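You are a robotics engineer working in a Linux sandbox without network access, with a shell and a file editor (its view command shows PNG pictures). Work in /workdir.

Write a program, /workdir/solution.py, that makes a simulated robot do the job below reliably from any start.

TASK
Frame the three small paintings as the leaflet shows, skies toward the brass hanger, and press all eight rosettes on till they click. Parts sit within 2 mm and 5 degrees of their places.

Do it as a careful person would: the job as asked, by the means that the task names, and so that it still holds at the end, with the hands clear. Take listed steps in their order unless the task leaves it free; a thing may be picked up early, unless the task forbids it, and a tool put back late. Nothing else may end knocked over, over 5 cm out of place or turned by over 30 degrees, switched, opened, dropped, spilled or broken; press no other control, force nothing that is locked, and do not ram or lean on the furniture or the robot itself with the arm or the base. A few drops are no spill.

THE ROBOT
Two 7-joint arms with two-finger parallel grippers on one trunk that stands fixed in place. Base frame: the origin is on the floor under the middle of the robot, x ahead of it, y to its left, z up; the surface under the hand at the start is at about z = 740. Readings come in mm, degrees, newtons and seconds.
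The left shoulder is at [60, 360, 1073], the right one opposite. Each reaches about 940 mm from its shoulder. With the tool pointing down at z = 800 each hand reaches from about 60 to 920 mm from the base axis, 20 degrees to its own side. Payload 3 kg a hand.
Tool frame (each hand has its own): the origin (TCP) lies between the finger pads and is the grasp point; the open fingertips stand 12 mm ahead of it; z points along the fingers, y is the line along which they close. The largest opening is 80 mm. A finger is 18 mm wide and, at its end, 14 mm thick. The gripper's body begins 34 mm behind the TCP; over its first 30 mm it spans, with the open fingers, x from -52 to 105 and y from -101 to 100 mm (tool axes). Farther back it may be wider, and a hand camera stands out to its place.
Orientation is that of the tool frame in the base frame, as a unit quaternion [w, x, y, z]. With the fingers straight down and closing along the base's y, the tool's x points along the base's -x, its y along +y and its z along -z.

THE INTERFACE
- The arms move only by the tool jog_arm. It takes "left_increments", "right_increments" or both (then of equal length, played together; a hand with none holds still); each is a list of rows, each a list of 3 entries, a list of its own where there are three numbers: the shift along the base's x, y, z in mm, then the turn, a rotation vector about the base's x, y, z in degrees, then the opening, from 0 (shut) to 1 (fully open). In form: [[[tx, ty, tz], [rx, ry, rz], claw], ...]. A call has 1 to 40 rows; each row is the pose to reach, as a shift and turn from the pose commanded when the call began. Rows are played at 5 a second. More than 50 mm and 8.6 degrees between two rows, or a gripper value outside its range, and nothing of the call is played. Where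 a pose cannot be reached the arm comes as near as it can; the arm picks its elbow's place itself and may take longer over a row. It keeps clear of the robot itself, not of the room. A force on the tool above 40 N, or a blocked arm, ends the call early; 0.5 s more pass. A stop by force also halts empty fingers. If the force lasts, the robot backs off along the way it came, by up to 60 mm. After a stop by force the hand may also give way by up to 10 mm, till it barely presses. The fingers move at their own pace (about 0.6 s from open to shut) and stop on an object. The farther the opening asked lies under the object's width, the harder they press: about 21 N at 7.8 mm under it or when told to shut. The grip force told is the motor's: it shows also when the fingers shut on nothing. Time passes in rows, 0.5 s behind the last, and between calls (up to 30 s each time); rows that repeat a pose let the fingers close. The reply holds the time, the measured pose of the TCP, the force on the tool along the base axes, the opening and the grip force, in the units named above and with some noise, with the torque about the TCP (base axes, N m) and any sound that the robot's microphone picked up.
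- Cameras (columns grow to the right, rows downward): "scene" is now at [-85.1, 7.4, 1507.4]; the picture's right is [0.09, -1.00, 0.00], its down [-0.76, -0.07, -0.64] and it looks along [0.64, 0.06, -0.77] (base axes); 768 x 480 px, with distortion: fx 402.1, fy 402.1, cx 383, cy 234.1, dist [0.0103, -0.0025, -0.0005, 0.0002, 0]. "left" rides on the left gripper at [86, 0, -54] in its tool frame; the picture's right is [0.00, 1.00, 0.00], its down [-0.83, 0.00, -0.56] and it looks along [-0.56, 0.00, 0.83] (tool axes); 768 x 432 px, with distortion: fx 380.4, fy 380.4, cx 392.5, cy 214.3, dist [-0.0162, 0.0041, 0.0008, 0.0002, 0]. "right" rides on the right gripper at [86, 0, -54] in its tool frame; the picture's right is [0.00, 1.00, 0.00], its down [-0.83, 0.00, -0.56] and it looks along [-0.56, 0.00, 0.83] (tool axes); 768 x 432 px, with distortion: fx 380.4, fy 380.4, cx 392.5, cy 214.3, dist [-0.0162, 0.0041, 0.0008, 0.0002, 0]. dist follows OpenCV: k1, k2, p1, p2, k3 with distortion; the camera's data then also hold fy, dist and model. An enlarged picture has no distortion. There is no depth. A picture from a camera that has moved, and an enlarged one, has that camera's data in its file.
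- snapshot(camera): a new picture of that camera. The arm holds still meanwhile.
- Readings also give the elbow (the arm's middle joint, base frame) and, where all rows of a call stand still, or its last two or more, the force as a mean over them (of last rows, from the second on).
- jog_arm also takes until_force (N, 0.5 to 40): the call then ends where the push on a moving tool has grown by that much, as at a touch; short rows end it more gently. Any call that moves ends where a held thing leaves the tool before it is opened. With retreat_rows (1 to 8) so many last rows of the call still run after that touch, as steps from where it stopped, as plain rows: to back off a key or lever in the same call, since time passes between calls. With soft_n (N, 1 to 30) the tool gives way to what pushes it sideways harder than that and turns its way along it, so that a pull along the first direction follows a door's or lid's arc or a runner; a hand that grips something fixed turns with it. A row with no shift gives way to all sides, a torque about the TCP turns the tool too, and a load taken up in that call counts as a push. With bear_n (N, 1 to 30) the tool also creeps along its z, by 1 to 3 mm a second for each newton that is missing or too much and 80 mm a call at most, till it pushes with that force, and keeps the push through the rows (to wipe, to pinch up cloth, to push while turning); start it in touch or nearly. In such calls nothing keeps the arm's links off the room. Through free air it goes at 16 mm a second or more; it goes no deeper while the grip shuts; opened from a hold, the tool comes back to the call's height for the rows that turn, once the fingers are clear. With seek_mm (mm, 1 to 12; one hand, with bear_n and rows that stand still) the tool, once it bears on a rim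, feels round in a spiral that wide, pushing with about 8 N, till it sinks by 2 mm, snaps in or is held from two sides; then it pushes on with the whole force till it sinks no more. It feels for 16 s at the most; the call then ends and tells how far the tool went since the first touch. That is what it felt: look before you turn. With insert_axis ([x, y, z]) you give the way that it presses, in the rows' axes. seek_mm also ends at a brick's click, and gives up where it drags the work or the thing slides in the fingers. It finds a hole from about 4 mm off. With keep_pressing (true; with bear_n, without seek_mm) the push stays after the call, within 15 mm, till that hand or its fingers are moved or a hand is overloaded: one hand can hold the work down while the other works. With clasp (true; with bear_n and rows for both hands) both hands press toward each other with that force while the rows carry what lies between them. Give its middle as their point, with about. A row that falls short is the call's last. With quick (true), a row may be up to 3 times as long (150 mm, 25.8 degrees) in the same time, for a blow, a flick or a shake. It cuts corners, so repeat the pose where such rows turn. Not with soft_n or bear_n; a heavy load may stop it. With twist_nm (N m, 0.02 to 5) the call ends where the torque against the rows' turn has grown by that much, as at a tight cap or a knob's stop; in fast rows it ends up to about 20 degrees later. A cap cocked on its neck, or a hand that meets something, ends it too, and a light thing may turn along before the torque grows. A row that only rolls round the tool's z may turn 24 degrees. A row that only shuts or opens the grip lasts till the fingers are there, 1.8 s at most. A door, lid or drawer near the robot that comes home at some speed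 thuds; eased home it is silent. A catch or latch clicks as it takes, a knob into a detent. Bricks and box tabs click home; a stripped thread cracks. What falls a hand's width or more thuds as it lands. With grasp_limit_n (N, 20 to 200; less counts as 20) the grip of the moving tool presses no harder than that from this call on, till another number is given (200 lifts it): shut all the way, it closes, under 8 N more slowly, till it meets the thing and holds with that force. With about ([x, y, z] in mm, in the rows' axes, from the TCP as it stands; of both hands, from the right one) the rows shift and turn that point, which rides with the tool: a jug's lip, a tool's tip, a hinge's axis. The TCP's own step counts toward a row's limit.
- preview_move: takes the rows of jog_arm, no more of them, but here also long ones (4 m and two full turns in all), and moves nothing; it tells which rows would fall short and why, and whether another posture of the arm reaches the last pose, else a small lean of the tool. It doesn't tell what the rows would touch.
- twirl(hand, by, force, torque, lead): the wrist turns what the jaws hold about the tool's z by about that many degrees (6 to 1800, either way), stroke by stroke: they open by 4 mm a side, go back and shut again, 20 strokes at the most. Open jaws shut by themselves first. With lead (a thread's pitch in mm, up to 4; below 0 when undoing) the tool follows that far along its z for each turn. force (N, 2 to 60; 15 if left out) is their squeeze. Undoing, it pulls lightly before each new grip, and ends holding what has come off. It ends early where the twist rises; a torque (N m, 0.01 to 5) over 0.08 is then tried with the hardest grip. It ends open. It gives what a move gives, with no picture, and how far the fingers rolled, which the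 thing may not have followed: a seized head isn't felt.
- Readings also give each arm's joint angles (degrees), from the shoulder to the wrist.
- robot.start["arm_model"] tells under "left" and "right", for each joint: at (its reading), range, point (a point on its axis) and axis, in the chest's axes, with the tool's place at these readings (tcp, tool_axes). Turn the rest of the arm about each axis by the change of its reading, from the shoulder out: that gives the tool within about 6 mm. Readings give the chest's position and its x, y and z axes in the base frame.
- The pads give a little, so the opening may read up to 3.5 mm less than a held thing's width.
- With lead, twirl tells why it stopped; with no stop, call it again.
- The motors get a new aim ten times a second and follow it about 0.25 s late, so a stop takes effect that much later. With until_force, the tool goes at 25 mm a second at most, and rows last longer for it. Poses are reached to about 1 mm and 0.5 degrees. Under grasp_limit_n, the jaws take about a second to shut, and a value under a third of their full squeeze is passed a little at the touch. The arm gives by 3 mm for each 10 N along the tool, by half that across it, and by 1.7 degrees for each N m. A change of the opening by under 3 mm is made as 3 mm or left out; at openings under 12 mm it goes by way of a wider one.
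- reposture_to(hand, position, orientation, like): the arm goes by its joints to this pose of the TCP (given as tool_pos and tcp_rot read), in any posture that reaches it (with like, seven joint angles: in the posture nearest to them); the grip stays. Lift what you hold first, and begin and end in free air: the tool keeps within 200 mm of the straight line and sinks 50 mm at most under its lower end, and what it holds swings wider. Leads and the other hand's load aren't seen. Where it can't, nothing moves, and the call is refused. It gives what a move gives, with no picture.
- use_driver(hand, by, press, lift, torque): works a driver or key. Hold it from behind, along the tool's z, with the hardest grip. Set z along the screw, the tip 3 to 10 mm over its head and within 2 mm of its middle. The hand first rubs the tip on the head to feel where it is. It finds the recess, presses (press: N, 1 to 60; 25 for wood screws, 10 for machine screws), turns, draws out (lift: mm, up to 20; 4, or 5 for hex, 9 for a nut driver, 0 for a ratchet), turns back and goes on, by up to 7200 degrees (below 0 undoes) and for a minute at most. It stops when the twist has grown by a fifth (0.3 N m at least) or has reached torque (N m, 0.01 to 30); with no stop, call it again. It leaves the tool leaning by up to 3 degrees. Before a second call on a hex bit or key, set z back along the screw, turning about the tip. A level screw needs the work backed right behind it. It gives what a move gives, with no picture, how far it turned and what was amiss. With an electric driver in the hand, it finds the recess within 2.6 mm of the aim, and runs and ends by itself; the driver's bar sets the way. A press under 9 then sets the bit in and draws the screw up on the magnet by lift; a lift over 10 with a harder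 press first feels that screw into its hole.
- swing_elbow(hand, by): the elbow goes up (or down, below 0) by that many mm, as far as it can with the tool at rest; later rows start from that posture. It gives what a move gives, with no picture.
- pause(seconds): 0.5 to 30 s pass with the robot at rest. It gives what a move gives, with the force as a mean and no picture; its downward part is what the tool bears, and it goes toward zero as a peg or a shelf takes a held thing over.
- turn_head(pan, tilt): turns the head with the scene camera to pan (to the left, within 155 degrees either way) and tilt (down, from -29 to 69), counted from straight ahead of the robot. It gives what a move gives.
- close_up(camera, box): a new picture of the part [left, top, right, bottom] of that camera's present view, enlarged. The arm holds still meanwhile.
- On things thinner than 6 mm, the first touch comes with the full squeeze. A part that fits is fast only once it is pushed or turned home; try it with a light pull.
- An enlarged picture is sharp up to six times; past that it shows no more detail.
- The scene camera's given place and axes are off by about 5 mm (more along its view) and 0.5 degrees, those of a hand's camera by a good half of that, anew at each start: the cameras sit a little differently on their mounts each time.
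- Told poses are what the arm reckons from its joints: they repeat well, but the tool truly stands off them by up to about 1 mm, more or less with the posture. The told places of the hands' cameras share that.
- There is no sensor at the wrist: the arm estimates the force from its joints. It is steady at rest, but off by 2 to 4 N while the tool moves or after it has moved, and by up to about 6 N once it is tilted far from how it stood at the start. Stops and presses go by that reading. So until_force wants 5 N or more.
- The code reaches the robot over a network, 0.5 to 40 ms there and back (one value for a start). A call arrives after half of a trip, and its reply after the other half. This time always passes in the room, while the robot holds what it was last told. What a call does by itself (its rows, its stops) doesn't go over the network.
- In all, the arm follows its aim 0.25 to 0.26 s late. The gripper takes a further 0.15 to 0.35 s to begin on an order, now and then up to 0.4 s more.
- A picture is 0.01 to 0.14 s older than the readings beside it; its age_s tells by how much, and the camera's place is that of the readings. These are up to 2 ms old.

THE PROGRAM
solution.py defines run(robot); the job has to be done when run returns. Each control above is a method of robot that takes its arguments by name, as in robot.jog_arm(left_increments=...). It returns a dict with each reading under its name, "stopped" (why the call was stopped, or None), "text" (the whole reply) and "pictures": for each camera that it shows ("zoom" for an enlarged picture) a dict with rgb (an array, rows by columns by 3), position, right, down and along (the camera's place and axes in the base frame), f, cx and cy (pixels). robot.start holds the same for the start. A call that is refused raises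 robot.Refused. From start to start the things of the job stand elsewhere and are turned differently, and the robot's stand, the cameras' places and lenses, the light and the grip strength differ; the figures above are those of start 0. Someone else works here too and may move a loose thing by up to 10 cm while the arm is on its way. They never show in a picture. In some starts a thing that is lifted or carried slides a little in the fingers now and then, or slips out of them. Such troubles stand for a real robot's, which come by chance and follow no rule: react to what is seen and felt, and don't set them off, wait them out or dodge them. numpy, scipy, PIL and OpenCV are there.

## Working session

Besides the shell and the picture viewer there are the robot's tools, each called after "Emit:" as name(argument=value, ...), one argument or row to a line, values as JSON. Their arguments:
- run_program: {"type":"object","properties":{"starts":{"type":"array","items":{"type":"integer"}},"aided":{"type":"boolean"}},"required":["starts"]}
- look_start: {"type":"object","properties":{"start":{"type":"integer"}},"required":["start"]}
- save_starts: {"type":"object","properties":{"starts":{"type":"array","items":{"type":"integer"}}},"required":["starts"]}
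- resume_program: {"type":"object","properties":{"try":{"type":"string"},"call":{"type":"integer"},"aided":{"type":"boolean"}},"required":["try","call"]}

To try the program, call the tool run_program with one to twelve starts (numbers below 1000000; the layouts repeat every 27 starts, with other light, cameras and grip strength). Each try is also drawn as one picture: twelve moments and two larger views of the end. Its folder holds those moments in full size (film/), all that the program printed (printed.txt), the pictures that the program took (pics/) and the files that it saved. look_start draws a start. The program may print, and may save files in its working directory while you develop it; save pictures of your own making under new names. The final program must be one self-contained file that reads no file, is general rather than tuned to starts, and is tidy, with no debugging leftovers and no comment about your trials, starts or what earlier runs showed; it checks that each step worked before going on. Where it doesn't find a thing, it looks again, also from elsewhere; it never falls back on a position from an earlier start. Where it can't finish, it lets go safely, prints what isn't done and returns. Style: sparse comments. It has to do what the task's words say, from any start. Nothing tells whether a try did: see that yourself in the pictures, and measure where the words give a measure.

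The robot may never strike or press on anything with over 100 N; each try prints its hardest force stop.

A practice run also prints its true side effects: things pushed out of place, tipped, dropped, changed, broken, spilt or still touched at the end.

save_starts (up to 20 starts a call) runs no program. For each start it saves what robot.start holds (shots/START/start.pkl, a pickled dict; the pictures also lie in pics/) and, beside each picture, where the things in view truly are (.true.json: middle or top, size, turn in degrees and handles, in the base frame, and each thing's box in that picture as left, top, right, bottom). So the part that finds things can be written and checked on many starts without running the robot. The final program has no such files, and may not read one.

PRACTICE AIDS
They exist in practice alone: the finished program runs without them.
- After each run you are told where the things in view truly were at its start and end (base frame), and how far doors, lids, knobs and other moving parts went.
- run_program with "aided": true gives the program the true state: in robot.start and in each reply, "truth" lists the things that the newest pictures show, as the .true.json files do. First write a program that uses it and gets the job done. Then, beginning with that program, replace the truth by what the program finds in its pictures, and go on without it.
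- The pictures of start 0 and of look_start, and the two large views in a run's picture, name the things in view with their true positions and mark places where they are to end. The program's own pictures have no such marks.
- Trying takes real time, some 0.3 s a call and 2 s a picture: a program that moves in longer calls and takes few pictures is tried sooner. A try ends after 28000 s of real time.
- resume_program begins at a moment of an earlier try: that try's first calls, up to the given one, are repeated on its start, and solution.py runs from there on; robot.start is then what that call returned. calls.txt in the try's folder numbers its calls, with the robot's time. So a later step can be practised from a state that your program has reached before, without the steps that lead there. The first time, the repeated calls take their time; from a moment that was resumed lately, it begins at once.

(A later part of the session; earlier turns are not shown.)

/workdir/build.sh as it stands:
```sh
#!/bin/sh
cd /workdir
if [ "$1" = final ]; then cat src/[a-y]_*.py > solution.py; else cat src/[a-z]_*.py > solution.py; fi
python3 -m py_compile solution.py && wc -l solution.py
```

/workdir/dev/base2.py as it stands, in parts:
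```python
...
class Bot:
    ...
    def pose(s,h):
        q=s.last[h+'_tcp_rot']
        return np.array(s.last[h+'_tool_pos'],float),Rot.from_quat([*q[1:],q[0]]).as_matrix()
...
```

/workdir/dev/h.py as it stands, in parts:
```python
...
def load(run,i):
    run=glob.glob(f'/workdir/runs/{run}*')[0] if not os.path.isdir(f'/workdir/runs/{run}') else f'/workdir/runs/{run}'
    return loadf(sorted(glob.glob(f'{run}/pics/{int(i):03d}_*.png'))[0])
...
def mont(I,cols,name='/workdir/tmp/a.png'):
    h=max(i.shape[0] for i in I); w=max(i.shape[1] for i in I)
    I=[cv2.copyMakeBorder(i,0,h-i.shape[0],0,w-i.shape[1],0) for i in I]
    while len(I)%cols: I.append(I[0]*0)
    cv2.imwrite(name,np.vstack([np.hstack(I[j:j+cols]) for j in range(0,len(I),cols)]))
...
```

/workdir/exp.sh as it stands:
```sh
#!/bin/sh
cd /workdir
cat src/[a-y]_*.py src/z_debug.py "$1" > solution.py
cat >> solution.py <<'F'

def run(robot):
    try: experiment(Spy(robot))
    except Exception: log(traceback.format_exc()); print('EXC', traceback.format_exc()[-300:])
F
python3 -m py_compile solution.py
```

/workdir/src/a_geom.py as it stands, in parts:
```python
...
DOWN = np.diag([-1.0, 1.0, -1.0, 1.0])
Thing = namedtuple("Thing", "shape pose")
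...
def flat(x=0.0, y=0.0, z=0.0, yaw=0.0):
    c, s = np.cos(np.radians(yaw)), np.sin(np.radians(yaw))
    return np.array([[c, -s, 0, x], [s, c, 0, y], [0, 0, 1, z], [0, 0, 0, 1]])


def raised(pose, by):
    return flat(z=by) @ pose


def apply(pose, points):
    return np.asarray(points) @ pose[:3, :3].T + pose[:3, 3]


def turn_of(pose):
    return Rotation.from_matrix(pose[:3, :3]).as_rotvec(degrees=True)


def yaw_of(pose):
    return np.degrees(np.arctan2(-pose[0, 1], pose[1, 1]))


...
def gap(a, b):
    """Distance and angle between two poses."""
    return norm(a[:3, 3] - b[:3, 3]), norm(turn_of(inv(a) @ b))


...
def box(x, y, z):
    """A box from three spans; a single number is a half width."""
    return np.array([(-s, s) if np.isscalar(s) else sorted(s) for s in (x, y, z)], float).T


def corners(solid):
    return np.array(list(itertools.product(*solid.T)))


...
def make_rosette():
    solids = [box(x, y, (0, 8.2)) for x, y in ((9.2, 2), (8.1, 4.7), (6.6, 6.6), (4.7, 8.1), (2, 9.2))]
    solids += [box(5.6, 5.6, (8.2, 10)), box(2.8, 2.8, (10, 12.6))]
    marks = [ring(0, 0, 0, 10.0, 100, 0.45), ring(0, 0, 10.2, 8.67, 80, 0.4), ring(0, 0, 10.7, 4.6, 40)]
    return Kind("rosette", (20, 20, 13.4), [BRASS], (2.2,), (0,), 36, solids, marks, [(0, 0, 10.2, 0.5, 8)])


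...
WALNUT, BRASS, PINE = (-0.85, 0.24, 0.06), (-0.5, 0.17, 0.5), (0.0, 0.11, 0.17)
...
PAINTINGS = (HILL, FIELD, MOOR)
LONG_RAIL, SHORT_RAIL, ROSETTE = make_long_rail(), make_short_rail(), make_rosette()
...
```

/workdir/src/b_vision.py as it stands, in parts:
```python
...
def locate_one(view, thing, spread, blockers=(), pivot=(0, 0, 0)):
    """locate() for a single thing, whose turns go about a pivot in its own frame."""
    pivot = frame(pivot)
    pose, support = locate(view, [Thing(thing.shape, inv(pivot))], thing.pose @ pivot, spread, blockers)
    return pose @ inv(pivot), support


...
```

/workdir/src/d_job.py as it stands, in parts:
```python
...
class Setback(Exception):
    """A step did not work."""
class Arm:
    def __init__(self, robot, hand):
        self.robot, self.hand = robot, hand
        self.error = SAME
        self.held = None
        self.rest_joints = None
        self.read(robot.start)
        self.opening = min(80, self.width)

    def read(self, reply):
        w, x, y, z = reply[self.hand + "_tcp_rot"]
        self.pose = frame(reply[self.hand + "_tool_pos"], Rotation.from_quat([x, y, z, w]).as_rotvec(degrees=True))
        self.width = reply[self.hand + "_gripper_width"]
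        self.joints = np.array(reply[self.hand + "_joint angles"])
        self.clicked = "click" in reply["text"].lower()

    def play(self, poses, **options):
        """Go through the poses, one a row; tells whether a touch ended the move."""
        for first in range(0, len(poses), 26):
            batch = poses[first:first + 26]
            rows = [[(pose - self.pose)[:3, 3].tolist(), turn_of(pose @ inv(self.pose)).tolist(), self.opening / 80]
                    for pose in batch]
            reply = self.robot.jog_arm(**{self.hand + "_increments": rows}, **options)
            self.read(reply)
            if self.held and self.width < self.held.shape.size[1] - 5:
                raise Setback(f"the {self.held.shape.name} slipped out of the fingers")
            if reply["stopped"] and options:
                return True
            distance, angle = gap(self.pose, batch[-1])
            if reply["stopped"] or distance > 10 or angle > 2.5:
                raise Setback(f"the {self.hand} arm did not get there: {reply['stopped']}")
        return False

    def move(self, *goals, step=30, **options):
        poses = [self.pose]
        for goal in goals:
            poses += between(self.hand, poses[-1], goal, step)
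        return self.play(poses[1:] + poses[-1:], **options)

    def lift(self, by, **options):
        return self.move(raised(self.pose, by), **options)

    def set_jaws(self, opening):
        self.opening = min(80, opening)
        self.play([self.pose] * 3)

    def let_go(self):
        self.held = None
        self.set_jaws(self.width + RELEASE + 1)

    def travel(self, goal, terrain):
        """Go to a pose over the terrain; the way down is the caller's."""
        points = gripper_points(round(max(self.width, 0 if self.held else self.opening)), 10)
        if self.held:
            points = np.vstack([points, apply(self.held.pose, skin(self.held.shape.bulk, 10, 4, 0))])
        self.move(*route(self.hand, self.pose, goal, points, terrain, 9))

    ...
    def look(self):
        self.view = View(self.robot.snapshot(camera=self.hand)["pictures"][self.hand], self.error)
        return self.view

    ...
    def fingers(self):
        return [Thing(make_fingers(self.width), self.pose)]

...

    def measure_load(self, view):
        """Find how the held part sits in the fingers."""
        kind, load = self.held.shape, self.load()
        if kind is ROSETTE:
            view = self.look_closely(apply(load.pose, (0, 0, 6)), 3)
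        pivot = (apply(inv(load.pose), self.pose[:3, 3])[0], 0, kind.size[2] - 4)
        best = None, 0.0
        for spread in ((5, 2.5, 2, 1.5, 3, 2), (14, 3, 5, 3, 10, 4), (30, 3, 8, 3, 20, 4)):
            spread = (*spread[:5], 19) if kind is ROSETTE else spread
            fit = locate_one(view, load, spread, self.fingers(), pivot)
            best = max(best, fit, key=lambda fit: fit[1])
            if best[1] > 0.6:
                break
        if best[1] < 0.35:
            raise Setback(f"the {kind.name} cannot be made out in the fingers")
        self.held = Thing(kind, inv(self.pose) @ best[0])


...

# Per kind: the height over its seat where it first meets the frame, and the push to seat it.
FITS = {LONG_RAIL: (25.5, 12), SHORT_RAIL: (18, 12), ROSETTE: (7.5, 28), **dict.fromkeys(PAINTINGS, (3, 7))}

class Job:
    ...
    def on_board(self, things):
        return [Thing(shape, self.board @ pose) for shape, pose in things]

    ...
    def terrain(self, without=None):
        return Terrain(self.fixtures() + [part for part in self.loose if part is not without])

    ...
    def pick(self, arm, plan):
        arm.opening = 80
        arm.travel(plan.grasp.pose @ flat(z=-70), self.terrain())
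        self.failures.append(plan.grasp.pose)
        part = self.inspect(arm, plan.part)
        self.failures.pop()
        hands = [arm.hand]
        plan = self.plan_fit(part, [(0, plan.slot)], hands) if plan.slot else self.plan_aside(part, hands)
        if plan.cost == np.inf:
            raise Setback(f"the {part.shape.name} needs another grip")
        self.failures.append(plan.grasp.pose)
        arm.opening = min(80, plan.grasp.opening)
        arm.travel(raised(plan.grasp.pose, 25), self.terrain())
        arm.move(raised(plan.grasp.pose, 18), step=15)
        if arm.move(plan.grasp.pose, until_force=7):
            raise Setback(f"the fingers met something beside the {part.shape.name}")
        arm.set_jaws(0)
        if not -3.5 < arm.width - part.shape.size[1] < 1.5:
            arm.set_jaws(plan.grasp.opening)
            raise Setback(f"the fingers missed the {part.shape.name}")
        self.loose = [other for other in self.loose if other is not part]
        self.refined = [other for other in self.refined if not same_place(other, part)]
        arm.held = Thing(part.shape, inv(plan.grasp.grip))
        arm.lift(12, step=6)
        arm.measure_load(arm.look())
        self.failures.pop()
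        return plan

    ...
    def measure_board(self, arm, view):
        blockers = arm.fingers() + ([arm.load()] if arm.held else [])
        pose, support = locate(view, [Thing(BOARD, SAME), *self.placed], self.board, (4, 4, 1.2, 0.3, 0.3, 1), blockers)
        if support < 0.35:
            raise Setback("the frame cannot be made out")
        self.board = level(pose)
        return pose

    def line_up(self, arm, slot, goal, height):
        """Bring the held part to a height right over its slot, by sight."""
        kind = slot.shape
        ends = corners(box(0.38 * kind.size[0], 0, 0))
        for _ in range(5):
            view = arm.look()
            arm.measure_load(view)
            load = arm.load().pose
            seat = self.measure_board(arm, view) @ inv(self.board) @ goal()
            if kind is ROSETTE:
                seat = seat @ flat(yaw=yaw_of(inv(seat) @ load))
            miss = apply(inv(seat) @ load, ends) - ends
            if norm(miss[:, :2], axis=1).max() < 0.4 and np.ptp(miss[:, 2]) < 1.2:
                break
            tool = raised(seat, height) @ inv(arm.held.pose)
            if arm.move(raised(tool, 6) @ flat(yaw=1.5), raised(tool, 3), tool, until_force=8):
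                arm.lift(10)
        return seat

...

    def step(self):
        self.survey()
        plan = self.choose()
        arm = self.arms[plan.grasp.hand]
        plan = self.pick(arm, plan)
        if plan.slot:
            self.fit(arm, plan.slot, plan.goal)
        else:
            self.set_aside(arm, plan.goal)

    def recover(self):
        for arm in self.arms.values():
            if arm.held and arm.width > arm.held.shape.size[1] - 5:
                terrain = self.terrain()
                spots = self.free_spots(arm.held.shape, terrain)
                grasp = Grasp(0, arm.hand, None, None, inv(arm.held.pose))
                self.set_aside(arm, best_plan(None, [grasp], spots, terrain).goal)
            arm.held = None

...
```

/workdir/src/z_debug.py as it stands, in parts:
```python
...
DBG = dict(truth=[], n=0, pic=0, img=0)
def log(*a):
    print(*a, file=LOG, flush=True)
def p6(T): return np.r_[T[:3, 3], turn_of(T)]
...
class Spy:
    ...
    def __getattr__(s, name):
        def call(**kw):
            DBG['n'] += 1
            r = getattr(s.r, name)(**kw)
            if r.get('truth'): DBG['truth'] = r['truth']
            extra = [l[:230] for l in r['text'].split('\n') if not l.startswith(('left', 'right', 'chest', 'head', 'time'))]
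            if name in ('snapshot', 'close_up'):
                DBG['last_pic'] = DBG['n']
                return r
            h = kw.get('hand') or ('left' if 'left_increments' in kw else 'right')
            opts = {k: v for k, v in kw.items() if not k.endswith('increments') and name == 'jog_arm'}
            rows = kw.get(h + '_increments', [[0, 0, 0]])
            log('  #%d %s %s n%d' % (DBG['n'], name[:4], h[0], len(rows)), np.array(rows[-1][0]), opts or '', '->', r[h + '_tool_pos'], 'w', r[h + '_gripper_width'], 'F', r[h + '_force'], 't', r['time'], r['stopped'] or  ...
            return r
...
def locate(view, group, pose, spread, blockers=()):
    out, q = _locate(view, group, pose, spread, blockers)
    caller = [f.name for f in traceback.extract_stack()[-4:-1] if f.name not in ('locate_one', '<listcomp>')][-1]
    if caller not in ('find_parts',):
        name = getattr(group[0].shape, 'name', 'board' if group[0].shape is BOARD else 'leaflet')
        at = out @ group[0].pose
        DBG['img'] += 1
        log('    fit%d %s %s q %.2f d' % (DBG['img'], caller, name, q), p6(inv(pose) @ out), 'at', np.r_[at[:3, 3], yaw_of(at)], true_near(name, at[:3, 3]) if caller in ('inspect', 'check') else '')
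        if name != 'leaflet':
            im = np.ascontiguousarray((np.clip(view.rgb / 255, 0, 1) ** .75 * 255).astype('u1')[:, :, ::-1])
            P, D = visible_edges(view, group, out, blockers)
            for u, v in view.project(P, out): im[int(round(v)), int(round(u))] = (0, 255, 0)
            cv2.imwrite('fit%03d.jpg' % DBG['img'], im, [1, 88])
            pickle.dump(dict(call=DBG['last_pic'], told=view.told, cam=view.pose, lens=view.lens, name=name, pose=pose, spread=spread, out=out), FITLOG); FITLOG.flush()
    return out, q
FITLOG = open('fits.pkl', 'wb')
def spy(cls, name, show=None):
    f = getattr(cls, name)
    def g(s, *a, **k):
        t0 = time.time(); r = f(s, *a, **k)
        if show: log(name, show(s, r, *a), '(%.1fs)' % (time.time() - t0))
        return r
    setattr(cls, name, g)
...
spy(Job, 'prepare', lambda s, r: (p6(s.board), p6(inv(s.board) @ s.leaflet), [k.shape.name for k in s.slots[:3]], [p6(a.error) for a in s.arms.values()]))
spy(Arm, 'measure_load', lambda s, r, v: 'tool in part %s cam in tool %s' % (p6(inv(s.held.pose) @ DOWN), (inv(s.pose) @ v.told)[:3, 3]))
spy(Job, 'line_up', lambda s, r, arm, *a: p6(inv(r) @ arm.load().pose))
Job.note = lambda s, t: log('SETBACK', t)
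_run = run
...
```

View /workdir/tmp/a.png

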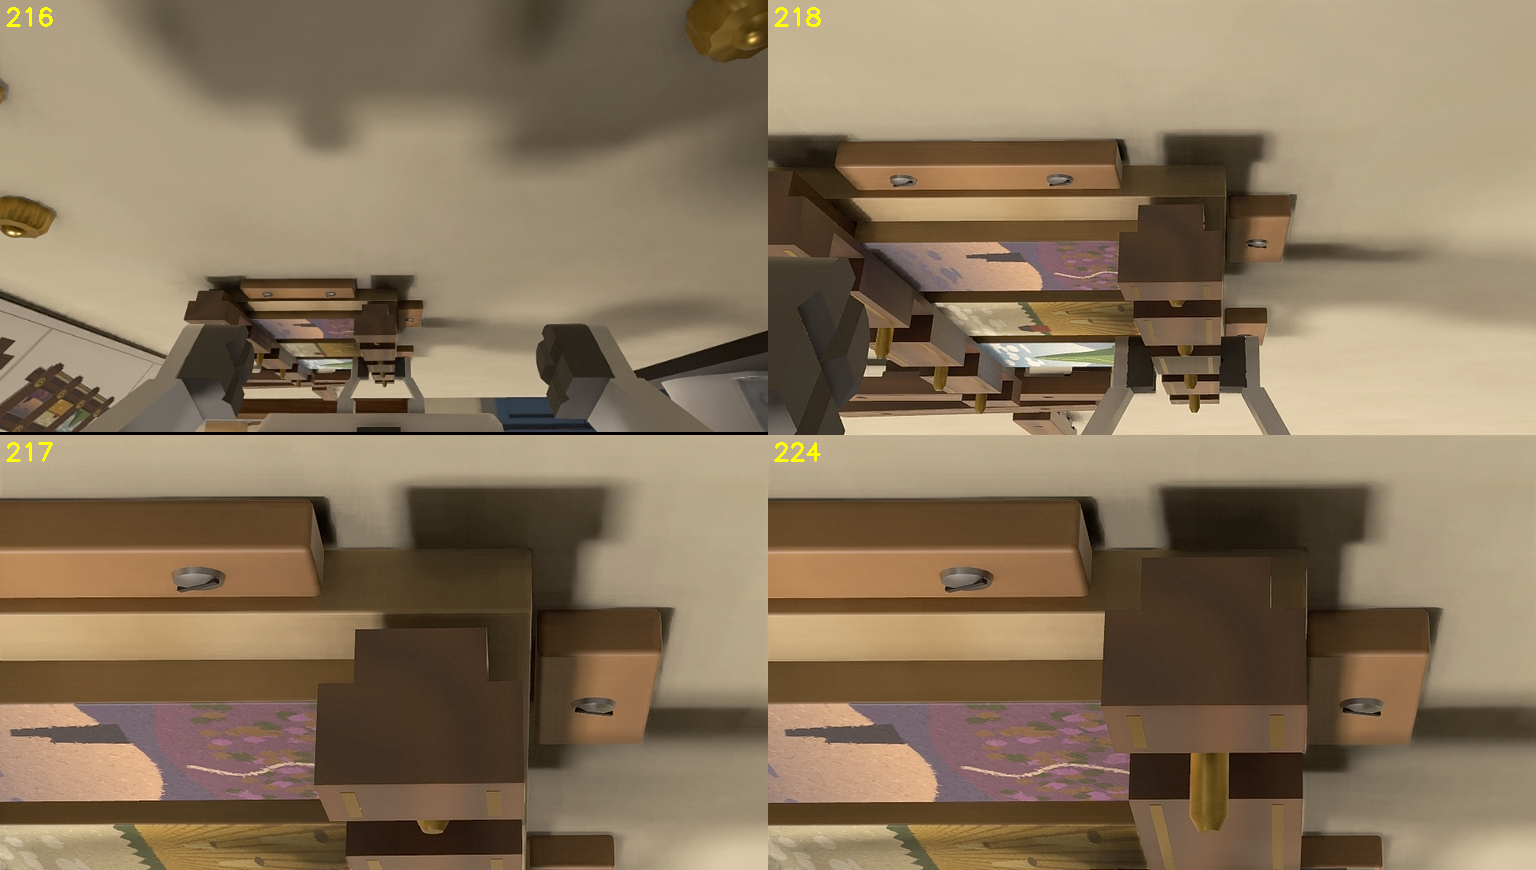

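```bash
cd /workdir; cat > exp/e2.py <<'E'
def experiment(robot):
    robot = robot.r
    R = Arm(robot, 'right')
    R.move(flat(650, -100, 900, 20) @ DOWN)
    out = {}
    def jog(rows, **k):
        r = robot.jog_arm(right_increments=[[list(map(float,d)), list(map(float,t)), 1] for d, t in rows], **k); R.read(r); return p6(inv(flat(650, -100, 900, 20)) @ R.pose @ DOWN) * 0 + np.r_[R.pose[:3,3]-(650,-100,900), turn_of(R.pose @ inv(flat(yaw=20) @ DOWN))]
    Z = (0,0,0)
    log('plain 0.2 steps in x')
    for i in range(10): log(round(0.2*(i+1),1), jog([((0.2,0,0),Z)]*2))
    log('detour z 10, 0.2 steps in x')
    for i in range(10): log(round(2+0.2*(i+1),1), jog([((0.2,0,10),Z),((0.2,0,0),Z),((0.2,0,0),Z)]))
    log('detour xyz 10, 0.2 steps in x')
    for i in range(10): log(round(4+0.2*(i+1),1), jog([((10,10,10),(3,3,3)),((0.2,0,0),Z),((0.2,0,0),Z)]))
    log('vertical 5 steps')
    for i in range(8): log(-5*(i+1), jog([((0,0,-5),Z)]*2))
    for i in range(8): log(-40+5*(i+1), jog([((0,0,5),Z)]*2))
    log('vertical 7 steps until_force')
    for i in range(6): log(-7*(i+1), jog([((0,0,-7),Z)]*2, until_force=20))
    log('vertical 7 steps soft')
    for i in range(6): log(-42+7*(i+1), jog([((0,0,7),Z)]*2, soft_n=20))
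    log('soft 0.2 steps')
    for i in range(8): log(round(6+0.2*(i+1),1), jog([((0.2,0,0),Z)]*2, soft_n=20))
E
./exp.sh exp/e2.py
```

```text
(no output)
```

Emit:
resume_program(
  try="009_start0",
  call=1,
  aided=true,
)

```text
start 0: the program ran to its end; ended at 70 s after 67 calls; force stops 0; side effects: none; picture: runs/012_start0/film.png
truly, at the start (base frame, mm): small hill painting middle [400.0, -10.0, 744.0], turned 111.0 degrees; small field painting middle [898.0, -295.0, 744.0], turned 149.0 degrees; small moor painting middle [529.0, -134.0, 744.0], turned -52.0 degrees; long frame rail middle [434.0, 275.0, 749.0], turned 95.0 degrees; long frame rail middle [600.0, 318.0, 749.0], turned -86.0 degrees; short frame rail middle [741.0, 214.0, 749.0], turned -1.0 degrees; short frame rail middle [749.0, 274.0, 749.0], turned 10.0 degrees; short frame rail middle [941.0, 262.0, 749.0], turned -4.0 degrees; short frame rail middle [720.0, 406.0, 749.0], turned 88.0 degrees; brass rosette middle [723.0, -267.0, 747.0], turned 98.0 degrees; brass rosette middle [414.0, -230.0, 747.0], turned -108.0 degrees; brass rosette middle [671.0, -331.0, 747.0], turned -93.0 degrees; brass rosette middle [558.0, -403.0, 747.0], turned -114.0 degrees; brass rosette middle [762.0, -197.0, 747.0], turned -132.0 degrees; brass rosette middle [669.0, -382.0, 747.0], turned -174.0 degrees; brass rosette middle [519.0, -287.0, 747.0], turned 67.0 degrees
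truly, at the end (base frame, mm): small hill painting middle [400.0, -10.0, 744.0], turned 111.0 degrees; small field painting middle [898.0, -295.0, 744.0], turned 149.0 degrees; small moor painting middle [529.0, -134.0, 744.0], turned -52.0 degrees; long frame rail middle [434.0, 275.0, 749.0], turned 95.0 degrees; long frame rail middle [600.0, 318.0, 749.0], turned -86.0 degrees; short frame rail middle [741.0, 214.0, 749.0], turned -1.0 degrees; short frame rail middle [749.0, 274.0, 749.0], turned 10.0 degrees; short frame rail middle [941.0, 262.0, 749.0], turned -4.0 degrees; short frame rail middle [720.0, 406.0, 749.0], turned 88.0 degrees; brass rosette middle [723.0, -267.0, 747.0], turned 98.0 degrees; brass rosette middle [414.0, -230.0, 747.0], turned -108.0 degrees; brass rosette middle [671.0, -331.0, 747.0], turned -93.0 degrees; brass rosette middle [558.0, -403.0, 747.0], turned -114.0 degrees; brass rosette middle [762.0, -197.0, 747.0], turned -132.0 degrees; brass rosette middle [669.0, -382.0, 747.0], turned -174.0 degrees; brass rosette middle [519.0, -287.0, 747.0], turned 67.0 degrees
```

```bash
cd /workdir; cat runs/012_start0/log.txt
```

```text
plain 0.2 steps in x
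0.2 [-0.5  -0.3   0.   -0.02  0.11  0.04]
0.4 [ 0.1  -0.1   0.1  -0.04  0.23  0.04]
0.6 [ 0.1  -0.1   0.2  -0.02  0.11  0.04]
0.8 [ 0.1  -0.1   0.1  -0.04  0.23  0.04]
1.0 [ 1.2  -0.1   0.2  -0.04  0.23  0.04]
1.2 [ 1.1  -0.1   0.2  -0.02  0.11  0.04]
1.4 [ 1.1  -0.1   0.2  -0.02  0.11  0.04]
1.6 [ 1.1  -0.1   0.2  -0.02  0.11  0.04]
1.8 [ 1.1  -0.1   0.2  -0.04  0.23  0.04]
2.0 [ 2.1  -0.2   0.3  -0.04  0.23  0.04]
detour z 10, 0.2 steps in x
2.2 [ 2.2   0.    0.2  -0.02  0.11  0.04]
2.4 [ 2.3   0.2   0.4  -0.02  0.11  0.04]
2.6 [ 2.4   0.3   0.2  -0.02  0.11  0.04]
2.8 [ 2.5  -0.1   0.2  -0.02  0.11  0.04]
3.0 [ 2.6   0.1   0.3  -0.02  0.11  0.04]
3.2 [ 2.4   0.1   0.3  -0.02  0.11  0.04]
3.4 [ 2.8   0.5   0.1  -0.02  0.11  0.04]
3.6 [ 3.1   0.4   0.2  -0.04  0.23  0.04]
3.8 [ 4.   -0.4   0.1  -0.02  0.11  0.04]
4.0 [ 3.9   0.1   0.   -0.02  0.11  0.04]
detour xyz 10, 0.2 steps in x
4.2 [ 3.4   0.2   0.6  -0.02  0.11 -0.08]
4.4 [4.3  0.   0.1  0.34 0.06 0.15]
4.6 [ 4.1   0.    0.2   0.36 -0.05 -0.08]
4.8 [ 4.3  -0.1   0.1   0.27 -0.19  0.28]
5.0 [ 4.8   0.1   0.4   0.36 -0.05 -0.08]
5.2 [ 5.2   0.    0.4   0.23  0.04 -0.08]
5.4 [ 5.2  -0.2  -0.2   0.   -0.   -0.19]
5.6 [ 5.2   0.1   0.8   0.38 -0.17  0.17]
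5.8 [5.4  0.1  0.1  0.34 0.06 0.04]
6.0 [ 5.5  -0.1   0.5   0.32  0.17  0.15]
vertical 5 steps
-5 [ 5.8   0.   -4.6   0.32  0.17  0.15]
-10 [ 6.    0.   -9.9   0.32  0.17  0.15]
-15 [  5.8   -0.3  -15.1    0.32   0.17   0.15]
-20 [  6.     0.1  -19.9    0.32   0.17   0.15]
-25 [  5.6    0.   -25.4    0.32   0.17   0.15]
-30 [  5.7   -0.3  -29.9    0.32   0.17   0.15]
-35 [  5.8   -0.4  -35.1    0.32   0.17   0.15]
-40 [  6.1   -0.1  -39.4    0.32   0.17   0.15]
-35 [  5.7   -0.1  -35.1    0.32   0.17   0.15]
-30 [  5.8   -0.3  -29.8    0.32   0.17   0.15]
-25 [  5.9   -0.3  -24.2    0.32   0.17   0.15]
-20 [  5.5   -0.4  -19.8    0.32   0.17   0.15]
-15 [  5.6   -0.6  -14.8    0.32   0.17   0.15]
-10 [ 5.4  -0.6  -9.8   0.32  0.17  0.15]
-5 [ 5.7  -0.3  -4.5   0.32  0.17  0.15]
0 [ 5.5  -0.4  -0.2   0.32  0.17  0.15]
vertical 7 steps until_force
-7 [ 5.7   0.1  -6.7   0.32  0.17  0.15]
-14 [  5.8    0.   -13.9    0.32   0.17   0.15]
-21 [  5.7    0.2  -20.6    0.32   0.17   0.15]
-28 [  6.     0.   -27.8    0.32   0.17   0.15]
-35 [  5.6   -0.2  -35.2    0.32   0.17   0.15]
-42 [  5.9   -0.1  -41.7    0.32   0.17   0.15]
vertical 7 steps soft
-35 [  6.1    0.   -35.     0.32   0.17   0.15]
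-28 [  5.9   -0.2  -27.9    0.32   0.17   0.15]
-21 [  5.9   -0.3  -21.1    0.32   0.17   0.15]
-14 [  5.5   -0.5  -13.6    0.32   0.17   0.15]
-7 [ 6.   -0.1  -7.1   0.32  0.17  0.15]
0 [ 5.8  -0.2   0.1   0.32  0.17  0.15]
soft 0.2 steps
6.2 [ 5.7  -0.2   0.    0.32  0.17  0.15]
6.4 [ 5.7  -0.2   0.1   0.32  0.17  0.15]
6.6 [ 5.7  -0.2   0.    0.32  0.17  0.15]
6.8 [ 6.7  -0.1   0.1   0.32  0.17  0.15]
7.0 [6.7  0.   0.2  0.32 0.17 0.15]
7.2 [ 6.7  -0.1   0.1   0.32  0.17  0.15]
7.4 [6.7  0.   0.1  0.32 0.17 0.15]
7.6 [ 6.7  -0.1   0.1   0.32  0.17  0.15]
```

```bash
cd /workdir/dev; cat > u9.py <<'E'
from h import *
import pickle
lay=pickle.load(open('/workdir/tmp/lay.pkl','rb'))
I=[]
for s in (8,13,22):
    B,L,T=lay[s]; print(s,p6(B),p6(L))
    st=pickle.load(open(f'/workdir/shots/{s}/start.pkl','rb'))
    for t in T:
        if t['centre'][0]>830: print('  ',t['name'],t['centre'],t['yaw'], 'in leaflet frame', apply(inv(L),t['centre']))
    im=st['pictures']['scene']['rgb'][40:300,130:640,::-1]
    I.append(cv2.resize(im,None,fx=1.5,fy=1.5,interpolation=cv2.INTER_CUBIC))
mont(I,2)
E
python3 u9.py
```

```text
8 [660.  30. 740.   0.   0.   0.] [866.56  17.98 740.     0.     0.     1.84]
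   brass rosette [904.0, -229.0, 747.0] -26.0 in leaflet frame [  29.5  -248.05    7.  ]
13 [660.  30. 740.   0.   0.   0.] [804.97  41.24 740.     0.     0.    -5.55]
   short frame rail [838.0, 299.0, 749.0] 2.0 in leaflet frame [  7.95 259.75   9.  ]
   brass rosette [845.0, -306.0, 747.0] -27.0 in leaflet frame [  73.43 -341.74    7.  ]
   brass rosette [908.0, -212.0, 747.0] -97.0 in leaflet frame [ 127.04 -242.08    7.  ]
22 [710.  30. 740.   0.   0.   0.] [927.55  29.31 740.     0.     0.     0.29]
   small moor painting [906.0, -322.0, 744.0] 163.0 in leaflet frame [ -23.31 -351.2     4.  ]
   short frame rail [856.0, -31.0, 749.0] -95.0 in leaflet frame [-71.85 -59.95   9.  ]
   brass rosette [869.0, -213.0, 747.0] 14.0 in leaflet frame [ -59.76 -242.01    7.  ]
```

View /workdir/tmp/a.png

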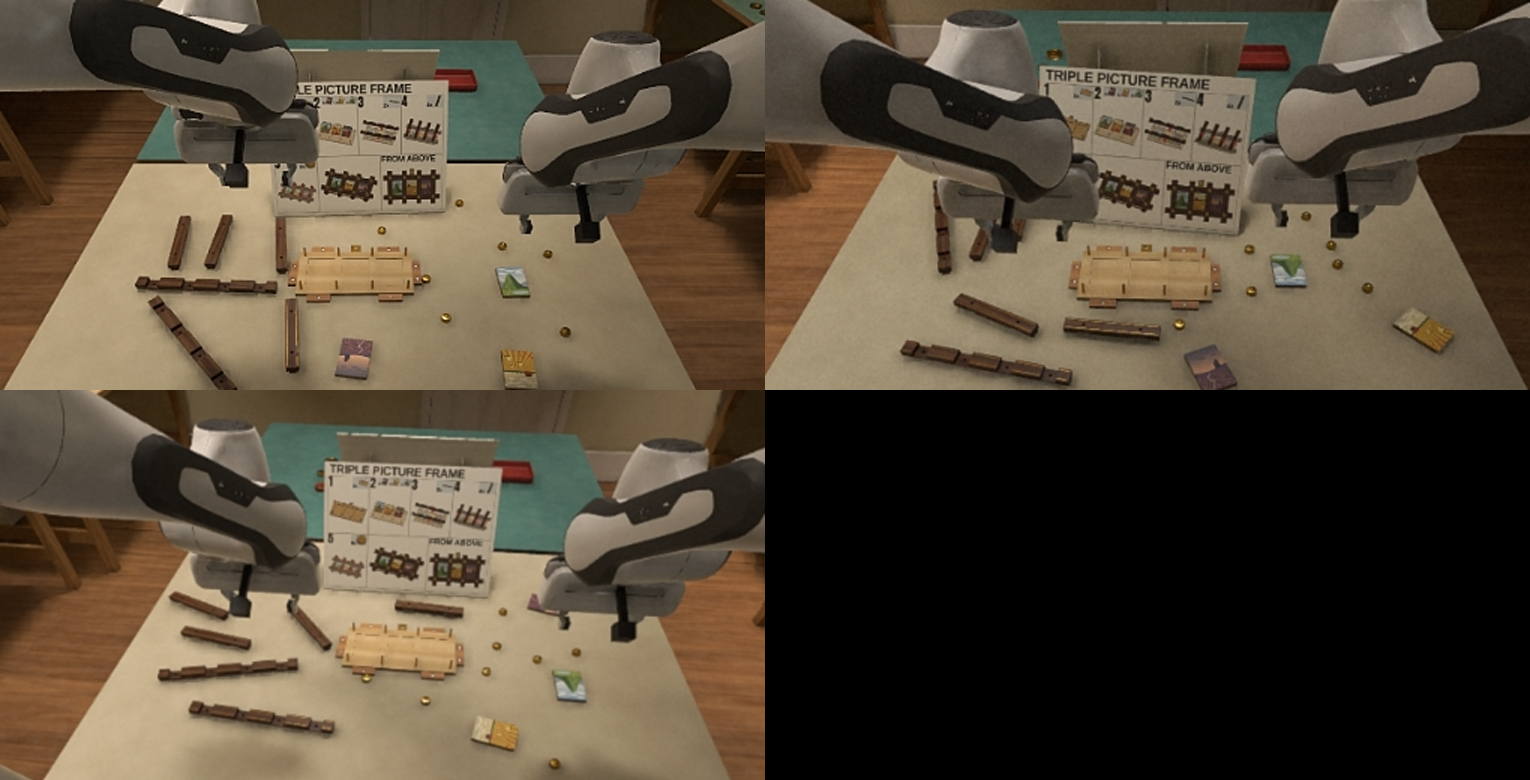

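```bash
cd /workdir; python3 - <<'E'
import re
p='src/d_job.py'; s=open(p).read()
def rep(a,b):
    global s
    assert s.count(a)==1,(a,s.count(a)); s=s.replace(a,b)
rep('''        self.width = reply[self.hand + "_gripper_width"]
''','''        self.aim = self.pose
        self.width = reply[self.hand + "_gripper_width"]
''')
rep('''        self.clicked = "click" in reply["text"].lower()
''','''        self.clicked |= any(sound in reply["text"] for sound in ("snap", "click"))
''')
rep('''        self.rest_joints = None
''','''        self.rest_joints = None
        self.clicked = False
''')
rep('''            rows = [[(pose - self.pose)[:3, 3].tolist(), turn_of(pose @ inv(self.pose)).tolist(), self.opening / 80]''',
'''            rows = [[(pose - self.aim)[:3, 3].tolist(), turn_of(pose @ inv(self.aim)).tolist(), self.opening / 80]''')
rep('''                raise Setback(f"the {self.hand} arm did not get there: {reply['stopped']}")
''','''                raise Setback(f"the {self.hand} arm did not get there: {reply['stopped']}")
            if options:
                self.aim = batch[-1]
''')
rep('''    def set_jaws(self, opening):''','''    def press(self):
        """Press down harder and harder until there is a click."""
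        for depth in (15, 19, 23):
            if not self.clicked:
                self.play([raised(self.pose, -depth * share) for share in (0.5, 1, 1, 1, 0, 0)], until_force=33)
        return self.clicked

    def jiggle(self, ways):
        """Slide to and fro along each way under a light push."""
        self.play([flat(*shift * way, -3) @ self.pose for way in ways for shift in (0, 1, 1, -1, -1, 0)],
                  until_force=25)

    def set_jaws(self, opening):''')
rep('''    def measure_load(self, view):
        """Find how the held part sits in the fingers."""''','''    def measure_load(self, view, slide=5):
        """Find how the held part sits in the fingers."""''')
rep('''((5, 2.5, 2, 1.5, 3, 2), (14,''','''((slide, 2.5, 2, 1.5, 3, 2), (14,''')
rep('''FITS = {LONG_RAIL: (25.5, 12), SHORT_RAIL: (18, 12), ROSETTE: (7.5, 28), **dict.fromkeys(PAINTINGS, (3, 7))}''',
'''FITS = {LONG_RAIL: (25.5, 2.6), SHORT_RAIL: (18, 2.6), ROSETTE: (7.5, 3.8), **dict.fromkeys(PAINTINGS, (3, 1.8))}''')
rep('''and the push to seat it.''','''and how far it may stand off when it is in.''')
rep('''        arm.travel(raised(plan.grasp.pose, 25), self.terrain())
        arm.move(raised(plan.grasp.pose, 18), step=15)
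''','''        arm.travel(raised(plan.grasp.pose, 20), self.terrain())
        arm.move(raised(plan.grasp.pose, 20), step=15)
        spread = (8, 8, 1, 0.3, 0.3, 19 if part.shape is ROSETTE else 3)
        pose, support = locate_one(arm.look(), part, spread, arm.fingers())
        if support < 0.45 or gap(pose, part.pose)[0] > 4:
            raise Setback(f"the {part.shape.name} is not where it was")
''')
rep('''        arm.measure_load(arm.look())
        self.failures.pop()
''','''        try:
            arm.measure_load(arm.look(), part.shape.size[0] / 2.5)
            if gap(arm.held.pose, inv(plan.grasp.grip))[0] > 8:
                raise Setback(f"the {part.shape.name} lies askew in the fingers")
        except Setback:
            arm.move(plan.grasp.pose, until_force=6)
            arm.let_go()
            raise
        self.failures.pop()
''')
i=s.index('    def line_up('); j=s.index('    def step(self)')
s=s[:i]+'''    def sight(self, arm, twin):
        """The seat of the held part as the hand's camera sees it, and how the part's rim lies against it."""
        view = arm.look()
        arm.measure_load(view)
        kind, load = arm.load()
        seat = self.measure_board(arm, view) @ twin
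        if kind is ROSETTE:
            seat = seat @ flat(yaw=yaw_of(inv(seat) @ load))
        rim = corners(box(0.38 * kind.size[0], kind.size[1] / 2, 0))
        return seat, apply(inv(seat) @ load, rim) - rim

    def line_up(self, arm, twin, height):
        """Bring the held part to a height right over its seat, by sight."""
        seat = self.board @ twin
        arm.travel(raised(seat, height) @ inv(arm.held.pose), self.terrain())
        for _ in range(4):
            if arm.move(raised(seat, height) @ inv(arm.held.pose), until_force=8):
                arm.lift(10)
            seat, miss = self.sight(arm, twin)
            if norm(miss[:, :2], axis=1).max() < 1 and np.ptp(miss[:, 2]) < 2:
                break
        return seat

    def lower(self, arm, twin):
        """Set the held part on its seat; tells whether it went in."""
        entry, allowed = FITS[arm.held.shape]
        seat = self.line_up(arm, twin, entry + 6)
        tool = seat @ inv(arm.held.pose)
        arm.move(raised(tool, entry + 3), raised(tool, -1), until_force=9)
        for last in (False, True):
            standoff = self.sight(arm, twin)[1][:, 2].max()
            if standoff < allowed or last:
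                return standoff < allowed
            caught = standoff < entry - 6
            arm.jiggle([4 * seat[:2, 1]] if caught else [2.5 * seat[:2, 1], 2.5 * seat[:2, 0]])
            arm.move(raised(tool, -1), until_force=9)

    def fit(self, arm, slot, goal):
        kind, twin = slot.shape, inv(self.board) @ goal
        arm.clicked = False
        for _ in range(3):
            if self.lower(arm, twin):
                break
            arm.lift(FITS[kind][0] + 6)
        else:
            raise Setback(f"the {kind.name} does not go in")
        if kind is ROSETTE:
            arm.press()
        arm.let_go()
        self.placed.append(slot)
        if kind is ROSETTE and not arm.clicked:
            arm.lift(20)
            arm.set_jaws(0)
            arm.move(raised(self.board @ slot.pose, 24) @ flat(yaw=yaw_of(arm.pose)) @ DOWN, until_force=8)
            arm.press()
        arm.lift(60)
        self.check(arm, slot, twin)

    def check(self, arm, slot, twin):
        arm.set_jaws(80)
        view = arm.look()
        board = self.measure_board(arm, view)
        others = self.on_board(done for done in self.placed if done is not slot)
        spread = (3, 3, 4, 2, 2, 19 if slot.shape is ROSETTE else 2)
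        return locate_one(view, Thing(slot.shape, board @ twin), spread, arm.fingers() + others)

'''+s[j:]
rep('''            if arm.held and arm.width > arm.held.shape.size[1] - 5:
''','''            if arm.held and arm.width > arm.held.shape.size[1] - 5:
''')
open(p,'w').write(s)
p='src/a_geom.py'; s=open(p).read()
rep("[BRASS], (2.2,),","[BRASS], (3,),")
open(p,'w').write(s)
p='src/z_debug.py'; s=open(p).read()
rep("spy(Job, 'line_up', lambda s, r, arm, *a: p6(inv(r) @ arm.load().pose))","spy(Job, 'sight', lambda s, r, arm, *a: '%s xy %.2f top %.2f' % (p6(inv(r[0]) @ arm.load().pose), norm(r[1][:, :2], axis=1).max(), r[1][:, 2].max()))")
rep("lambda s, r, v: 'tool in part %s cam in tool %s' % (p6(inv(s.held.pose) @ DOWN), (inv(s.pose) @ v.told)[:3, 3]))","lambda s, r, *a: 'tool in part %s' % p6(inv(s.held.pose) @ DOWN))")
rep("""            if r.get('truth'): DBG['truth'] = r['truth']
""","""            if r.get('truth'):
                DBG['truth'] = r['truth']
                pickle.dump((DBG['n'], r['truth']), TRUTHLOG); TRUTHLOG.flush()
""")
rep("FITLOG = open('fits.pkl', 'wb')","FITLOG = open('fits.pkl', 'wb'); TRUTHLOG = open('truth.pkl', 'wb')")
rep("Job.note = lambda s, t: log('SETBACK', t)","Job.note = lambda s, t: (log('SETBACK', t), print(DBG['n'], t))")
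rep("if caller in ('inspect', 'check')","if caller in ('inspect', 'check', 'pick')")
open(p,'w').write(s)
E
./build.sh
```

```text
1240 solution.py
```

Emit:
run_program(
  starts=[0,1,2,3],
  aided=true,
)

```text
start 0: the program ran to its end; ended at 1049 s after 739 calls; force stops 0; side effects: none; picture: runs/013_start0/film.png
truly, at the start (base frame, mm): small hill painting middle [400.0, -10.0, 744.0], turned 111.0 degrees; small field painting middle [898.0, -295.0, 744.0], turned 149.0 degrees; small moor painting middle [529.0, -134.0, 744.0], turned -52.0 degrees; long frame rail middle [434.0, 275.0, 749.0], turned 95.0 degrees; long frame rail middle [600.0, 318.0, 749.0], turned -86.0 degrees; short frame rail middle [741.0, 214.0, 749.0], turned -1.0 degrees; short frame rail middle [749.0, 274.0, 749.0], turned 10.0 degrees; short frame rail middle [941.0, 262.0, 749.0], turned -4.0 degrees; short frame rail middle [720.0, 406.0, 749.0], turned 88.0 degrees; brass rosette middle [723.0, -267.0, 747.0], turned 98.0 degrees; brass rosette middle [414.0, -230.0, 747.0], turned -108.0 degrees; brass rosette middle [671.0, -331.0, 747.0], turned -93.0 degrees; brass rosette middle [558.0, -403.0, 747.0], turned -114.0 degrees; brass rosette middle [762.0, -197.0, 747.0], turned -132.0 degrees; brass rosette middle [669.0, -382.0, 747.0], turned -174.0 degrees; brass rosette middle [519.0, -287.0, 747.0], turned 67.0 degrees
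truly, at the end (base frame, mm): small hill painting middle [663.0, 105.0, 757.0], turned -91.0 degrees; small field painting middle [661.0, 30.0, 755.0], turned -91.0 degrees; small moor painting middle [659.0, -45.0, 753.0], turned -91.0 degrees; long frame rail middle [711.0, 29.0, 763.0], turned 89.0 degrees; long frame rail middle [611.0, 31.0, 762.0], turned -91.0 degrees; short frame rail middle [659.0, -82.0, 760.0], turned -1.0 degrees; short frame rail middle [660.0, -8.0, 761.0], turned -1.0 degrees; short frame rail middle [530.0, 50.0, 749.0], turned -90.0 degrees; short frame rail middle [662.0, 67.0, 763.0], turned 179.0 degrees; brass rosette middle [723.0, -267.0, 747.0], turned 98.0 degrees; brass rosette middle [414.0, -230.0, 747.0], turned -108.0 degrees; brass rosette middle [671.0, -331.0, 747.0], turned -93.0 degrees; brass rosette middle [558.0, -403.0, 747.0], turned -114.0 degrees; brass rosette middle [762.0, -197.0, 747.0], turned -132.0 degrees; brass rosette middle [669.0, -382.0, 747.0], turned -174.0 degrees; brass rosette middle [519.0, -287.0, 747.0], turned 67.0 degrees
319 the short rail does not go in
376 the short rail does not go in
429 the short rail does not go in
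482 the short rail does not go in
533 the short rail does not go in
584 the short rail does not go in
631 the short rail does not go in
684 the short rail does not go in
733 the short rail does not go in

start 1: the program ran to its end; ended at 794 s after 554 calls; force stops 3, the hardest at 45 N; side effects: none; picture: runs/013_start1/film.png
truly, at the start (base frame, mm): small hill painting middle [868.0, -358.0, 744.0], turned 98.0 degrees; small field painting middle [499.0, -421.0, 744.0], turned 152.0 degrees; small moor painting middle [477.0, -274.0, 744.0], turned 24.0 degrees; long frame rail middle [458.0, 284.0, 749.0], turned -2.0 degrees; long frame rail middle [455.0, 98.0, 749.0], turned -62.0 degrees; short frame rail middle [697.0, 150.0, 749.0], turned 4.0 degrees; short frame rail middle [786.0, 238.0, 749.0], turned 15.0 degrees; short frame rail middle [821.0, 356.0, 749.0], turned 7.0 degrees; short frame rail middle [527.0, 411.0, 749.0], turned 92.0 degrees; brass rosette middle [565.0, -134.0, 747.0], turned 168.0 degrees; brass rosette middle [562.0, -262.0, 747.0], turned 157.0 degrees; brass rosette middle [678.0, -198.0, 747.0], turned 128.0 degrees; brass rosette middle [759.0, -417.0, 747.0], turned -11.0 degrees; brass rosette middle [727.0, -246.0, 747.0], turned -122.0 degrees; brass rosette middle [588.0, -361.0, 747.0], turned 59.0 degrees; brass rosette middle [786.0, -283.0, 747.0], turned 80.0 degrees
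truly, at the end (base frame, mm): small hill painting middle [660.0, 56.0, 750.0], turned -90.0 degrees; small field painting middle [660.0, -19.0, 750.0], turned -90.0 degrees; small moor painting middle [660.0, -94.0, 750.0], turned -90.0 degrees; long frame rail middle [710.0, -19.0, 758.0], turned -90.0 degrees; long frame rail middle [610.0, -20.0, 758.0], turned -90.0 degrees; short frame rail middle [660.0, -132.0, 758.0], turned -180.0 degrees; short frame rail middle [659.0, -57.0, 758.0], turned 0.0 degrees; short frame rail middle [660.0, 93.0, 758.0], turned 0.0 degrees; short frame rail middle [660.0, 18.0, 758.0], turned 180.0 degrees; brass rosette middle [710.0, 93.0, 774.0], turned -161.0 degrees; brass rosette middle [610.0, -57.0, 774.0], turned 158.0 degrees; brass rosette middle [710.0, -132.0, 774.0], turned 54.0 degrees; brass rosette middle [610.0, 93.0, 774.0], turned 17.0 degrees; brass rosette middle [610.0, 18.0, 774.0], turned -115.0 degrees; brass rosette middle [710.0, -57.0, 774.0], turned 55.0 degrees; brass rosette middle [710.0, 18.0, 774.0], turned 90.0 degrees

start 2: the program ran to its end; ended at 829 s after 569 calls; force stops 0; side effects: none; picture: runs/013_start2/film.png
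truly, at the start (base frame, mm): small hill painting middle [877.0, -354.0, 744.0], turned -84.0 degrees; small field painting middle [495.0, -392.0, 744.0], turned -40.0 degrees; small moor painting middle [447.0, -125.0, 744.0], turned 126.0 degrees; long frame rail middle [496.0, 350.0, 749.0], turned -172.0 degrees; long frame rail middle [494.0, 114.0, 749.0], turned -104.0 degrees; short frame rail middle [663.0, 187.0, 749.0], turned -1.0 degrees; short frame rail middle [726.0, 235.0, 749.0], turned 3.0 degrees; short frame rail middle [749.0, 380.0, 749.0], turned -77.0 degrees; short frame rail middle [864.0, 437.0, 749.0], turned 134.0 degrees; brass rosette middle [334.0, -170.0, 747.0], turned -95.0 degrees; brass rosette middle [670.0, -201.0, 747.0], turned -151.0 degrees; brass rosette middle [816.0, -29.0, 747.0], turned -156.0 degrees; brass rosette middle [640.0, -442.0, 747.0], turned 105.0 degrees; brass rosette middle [624.0, -184.0, 747.0], turned -125.0 degrees; brass rosette middle [796.0, -481.0, 747.0], turned 133.0 degrees; brass rosette middle [588.0, -225.0, 747.0], turned 1.0 degrees
truly, at the end (base frame, mm): small hill painting middle [660.0, 55.0, 750.0], turned -90.0 degrees; small field painting middle [660.0, -20.0, 750.0], turned -90.0 degrees; small moor painting middle [660.0, -95.0, 750.0], turned -90.0 degrees; long frame rail middle [610.0, -20.0, 758.0], turned 90.0 degrees; long frame rail middle [710.0, -20.0, 758.0], turned -90.0 degrees; short frame rail middle [661.0, 92.0, 758.0], turned 0.0 degrees; short frame rail middle [660.0, 17.0, 758.0], turned 0.0 degrees; short frame rail middle [660.0, -58.0, 758.0], turned 0.0 degrees; short frame rail middle [660.0, -133.0, 758.0], turned 180.0 degrees; brass rosette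 middle [710.0, 17.0, 774.0], turned -117.0 degrees; brass rosette middle [709.0, -133.0, 774.0], turned 160.0 degrees; brass rosette middle [609.0, -132.0, 774.0], turned 90.0 degrees; brass rosette middle [610.0, 18.0, 774.0], turned 90.0 degrees; brass rosette middle [710.0, 92.0, 774.0], turned -125.0 degrees; brass rosette middle [610.0, 93.0, 774.0], turned 156.0 degrees; brass rosette middle [710.0, -58.0, 774.0], turned 19.0 degrees
514 the rosette is not where it was

start 3: the program ran to its end; ended at 752 s after 551 calls; force stops 0; side effects: none; picture: runs/013_start3/film.png
truly, at the start (base frame, mm): small hill painting middle [506.0, 102.0, 744.0], turned 31.0 degrees; small field painting middle [469.0, -96.0, 744.0], turned 72.0 degrees; small moor painting middle [688.0, -286.0, 744.0], turned -138.0 degrees; long frame rail middle [556.0, 395.0, 749.0], turned -91.0 degrees; long frame rail middle [492.0, 448.0, 749.0], turned -83.0 degrees; short frame rail middle [767.0, 262.0, 749.0], turned 19.0 degrees; short frame rail middle [710.0, 357.0, 749.0], turned 0.0 degrees; short frame rail middle [744.0, 401.0, 749.0], turned -4.0 degrees; short frame rail middle [758.0, 527.0, 749.0], turned -75.0 degrees; brass rosette middle [570.0, -242.0, 747.0], turned 158.0 degrees; brass rosette middle [729.0, -181.0, 747.0], turned 63.0 degrees; brass rosette middle [874.0, -314.0, 747.0], turned -162.0 degrees; brass rosette middle [902.0, -231.0, 747.0], turned 169.0 degrees; brass rosette middle [812.0, 148.0, 747.0], turned -173.0 degrees; brass rosette middle [547.0, -129.0, 747.0], turned 146.0 degrees; brass rosette middle [640.0, -141.0, 747.0], turned 40.0 degrees
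truly, at the end (base frame, mm): small hill painting middle [659.0, 155.0, 750.0], turned -90.0 degrees; small field painting middle [659.0, 80.0, 750.0], turned -90.0 degrees; small moor painting middle [659.0, 5.0, 750.0], turned -90.0 degrees; long frame rail middle [609.0, 80.0, 758.0], turned -90.0 degrees; long frame rail middle [709.0, 80.0, 758.0], turned -90.0 degrees; short frame rail middle [660.0, 42.0, 758.0], turned 0.0 degrees; short frame rail middle [660.0, 117.0, 758.0], turned 0.0 degrees; short frame rail middle [659.0, 192.0, 758.0], turned 0.0 degrees; short frame rail middle [660.0, -32.0, 758.0], turned 0.0 degrees; brass rosette middle [609.0, -33.0, 774.0], turned 161.0 degrees; brass rosette middle [609.0, 42.0, 774.0], turned 91.0 degrees; brass rosette middle [709.0, 42.0, 774.0], turned -161.0 degrees; brass rosette middle [902.0, -231.0, 747.0], turned 169.0 degrees; brass rosette middle [609.0, 192.0, 774.0], turned 160.0 degrees; brass rosette middle [709.0, 192.0, 774.0], turned -159.0 degrees; brass rosette middle [609.0, 117.0, 774.0], turned 90.0 degrees
535 the rosette cannot be gripped
537 the rosette cannot be gripped
539 the rosette cannot be gripped
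541 the rosette cannot be gripped
543 the rosette cannot be gripped
545 the rosette cannot be gripped
547 the rosette cannot be gripped
549 the rosette cannot be gripped
551 the rosette cannot be gripped
```

```bash
cd /workdir; for d in runs/013_*; do echo $d; tail -1 $d/log.txt; grep -c snap $d/log.txt; done; ls runs/013_start0 | grep -v '^fit[0-9]'
```

```text
runs/013_start0
END 1727s calls 739
0
runs/013_start1
END 1160s calls 554
8
runs/013_start2
END 1190s calls 569
8
runs/013_start3
END 1101s calls 551
7
calls.txt
film
film.png
fits.pkl
log.txt
pics
printed.txt
solution.py
truth.pkl
```

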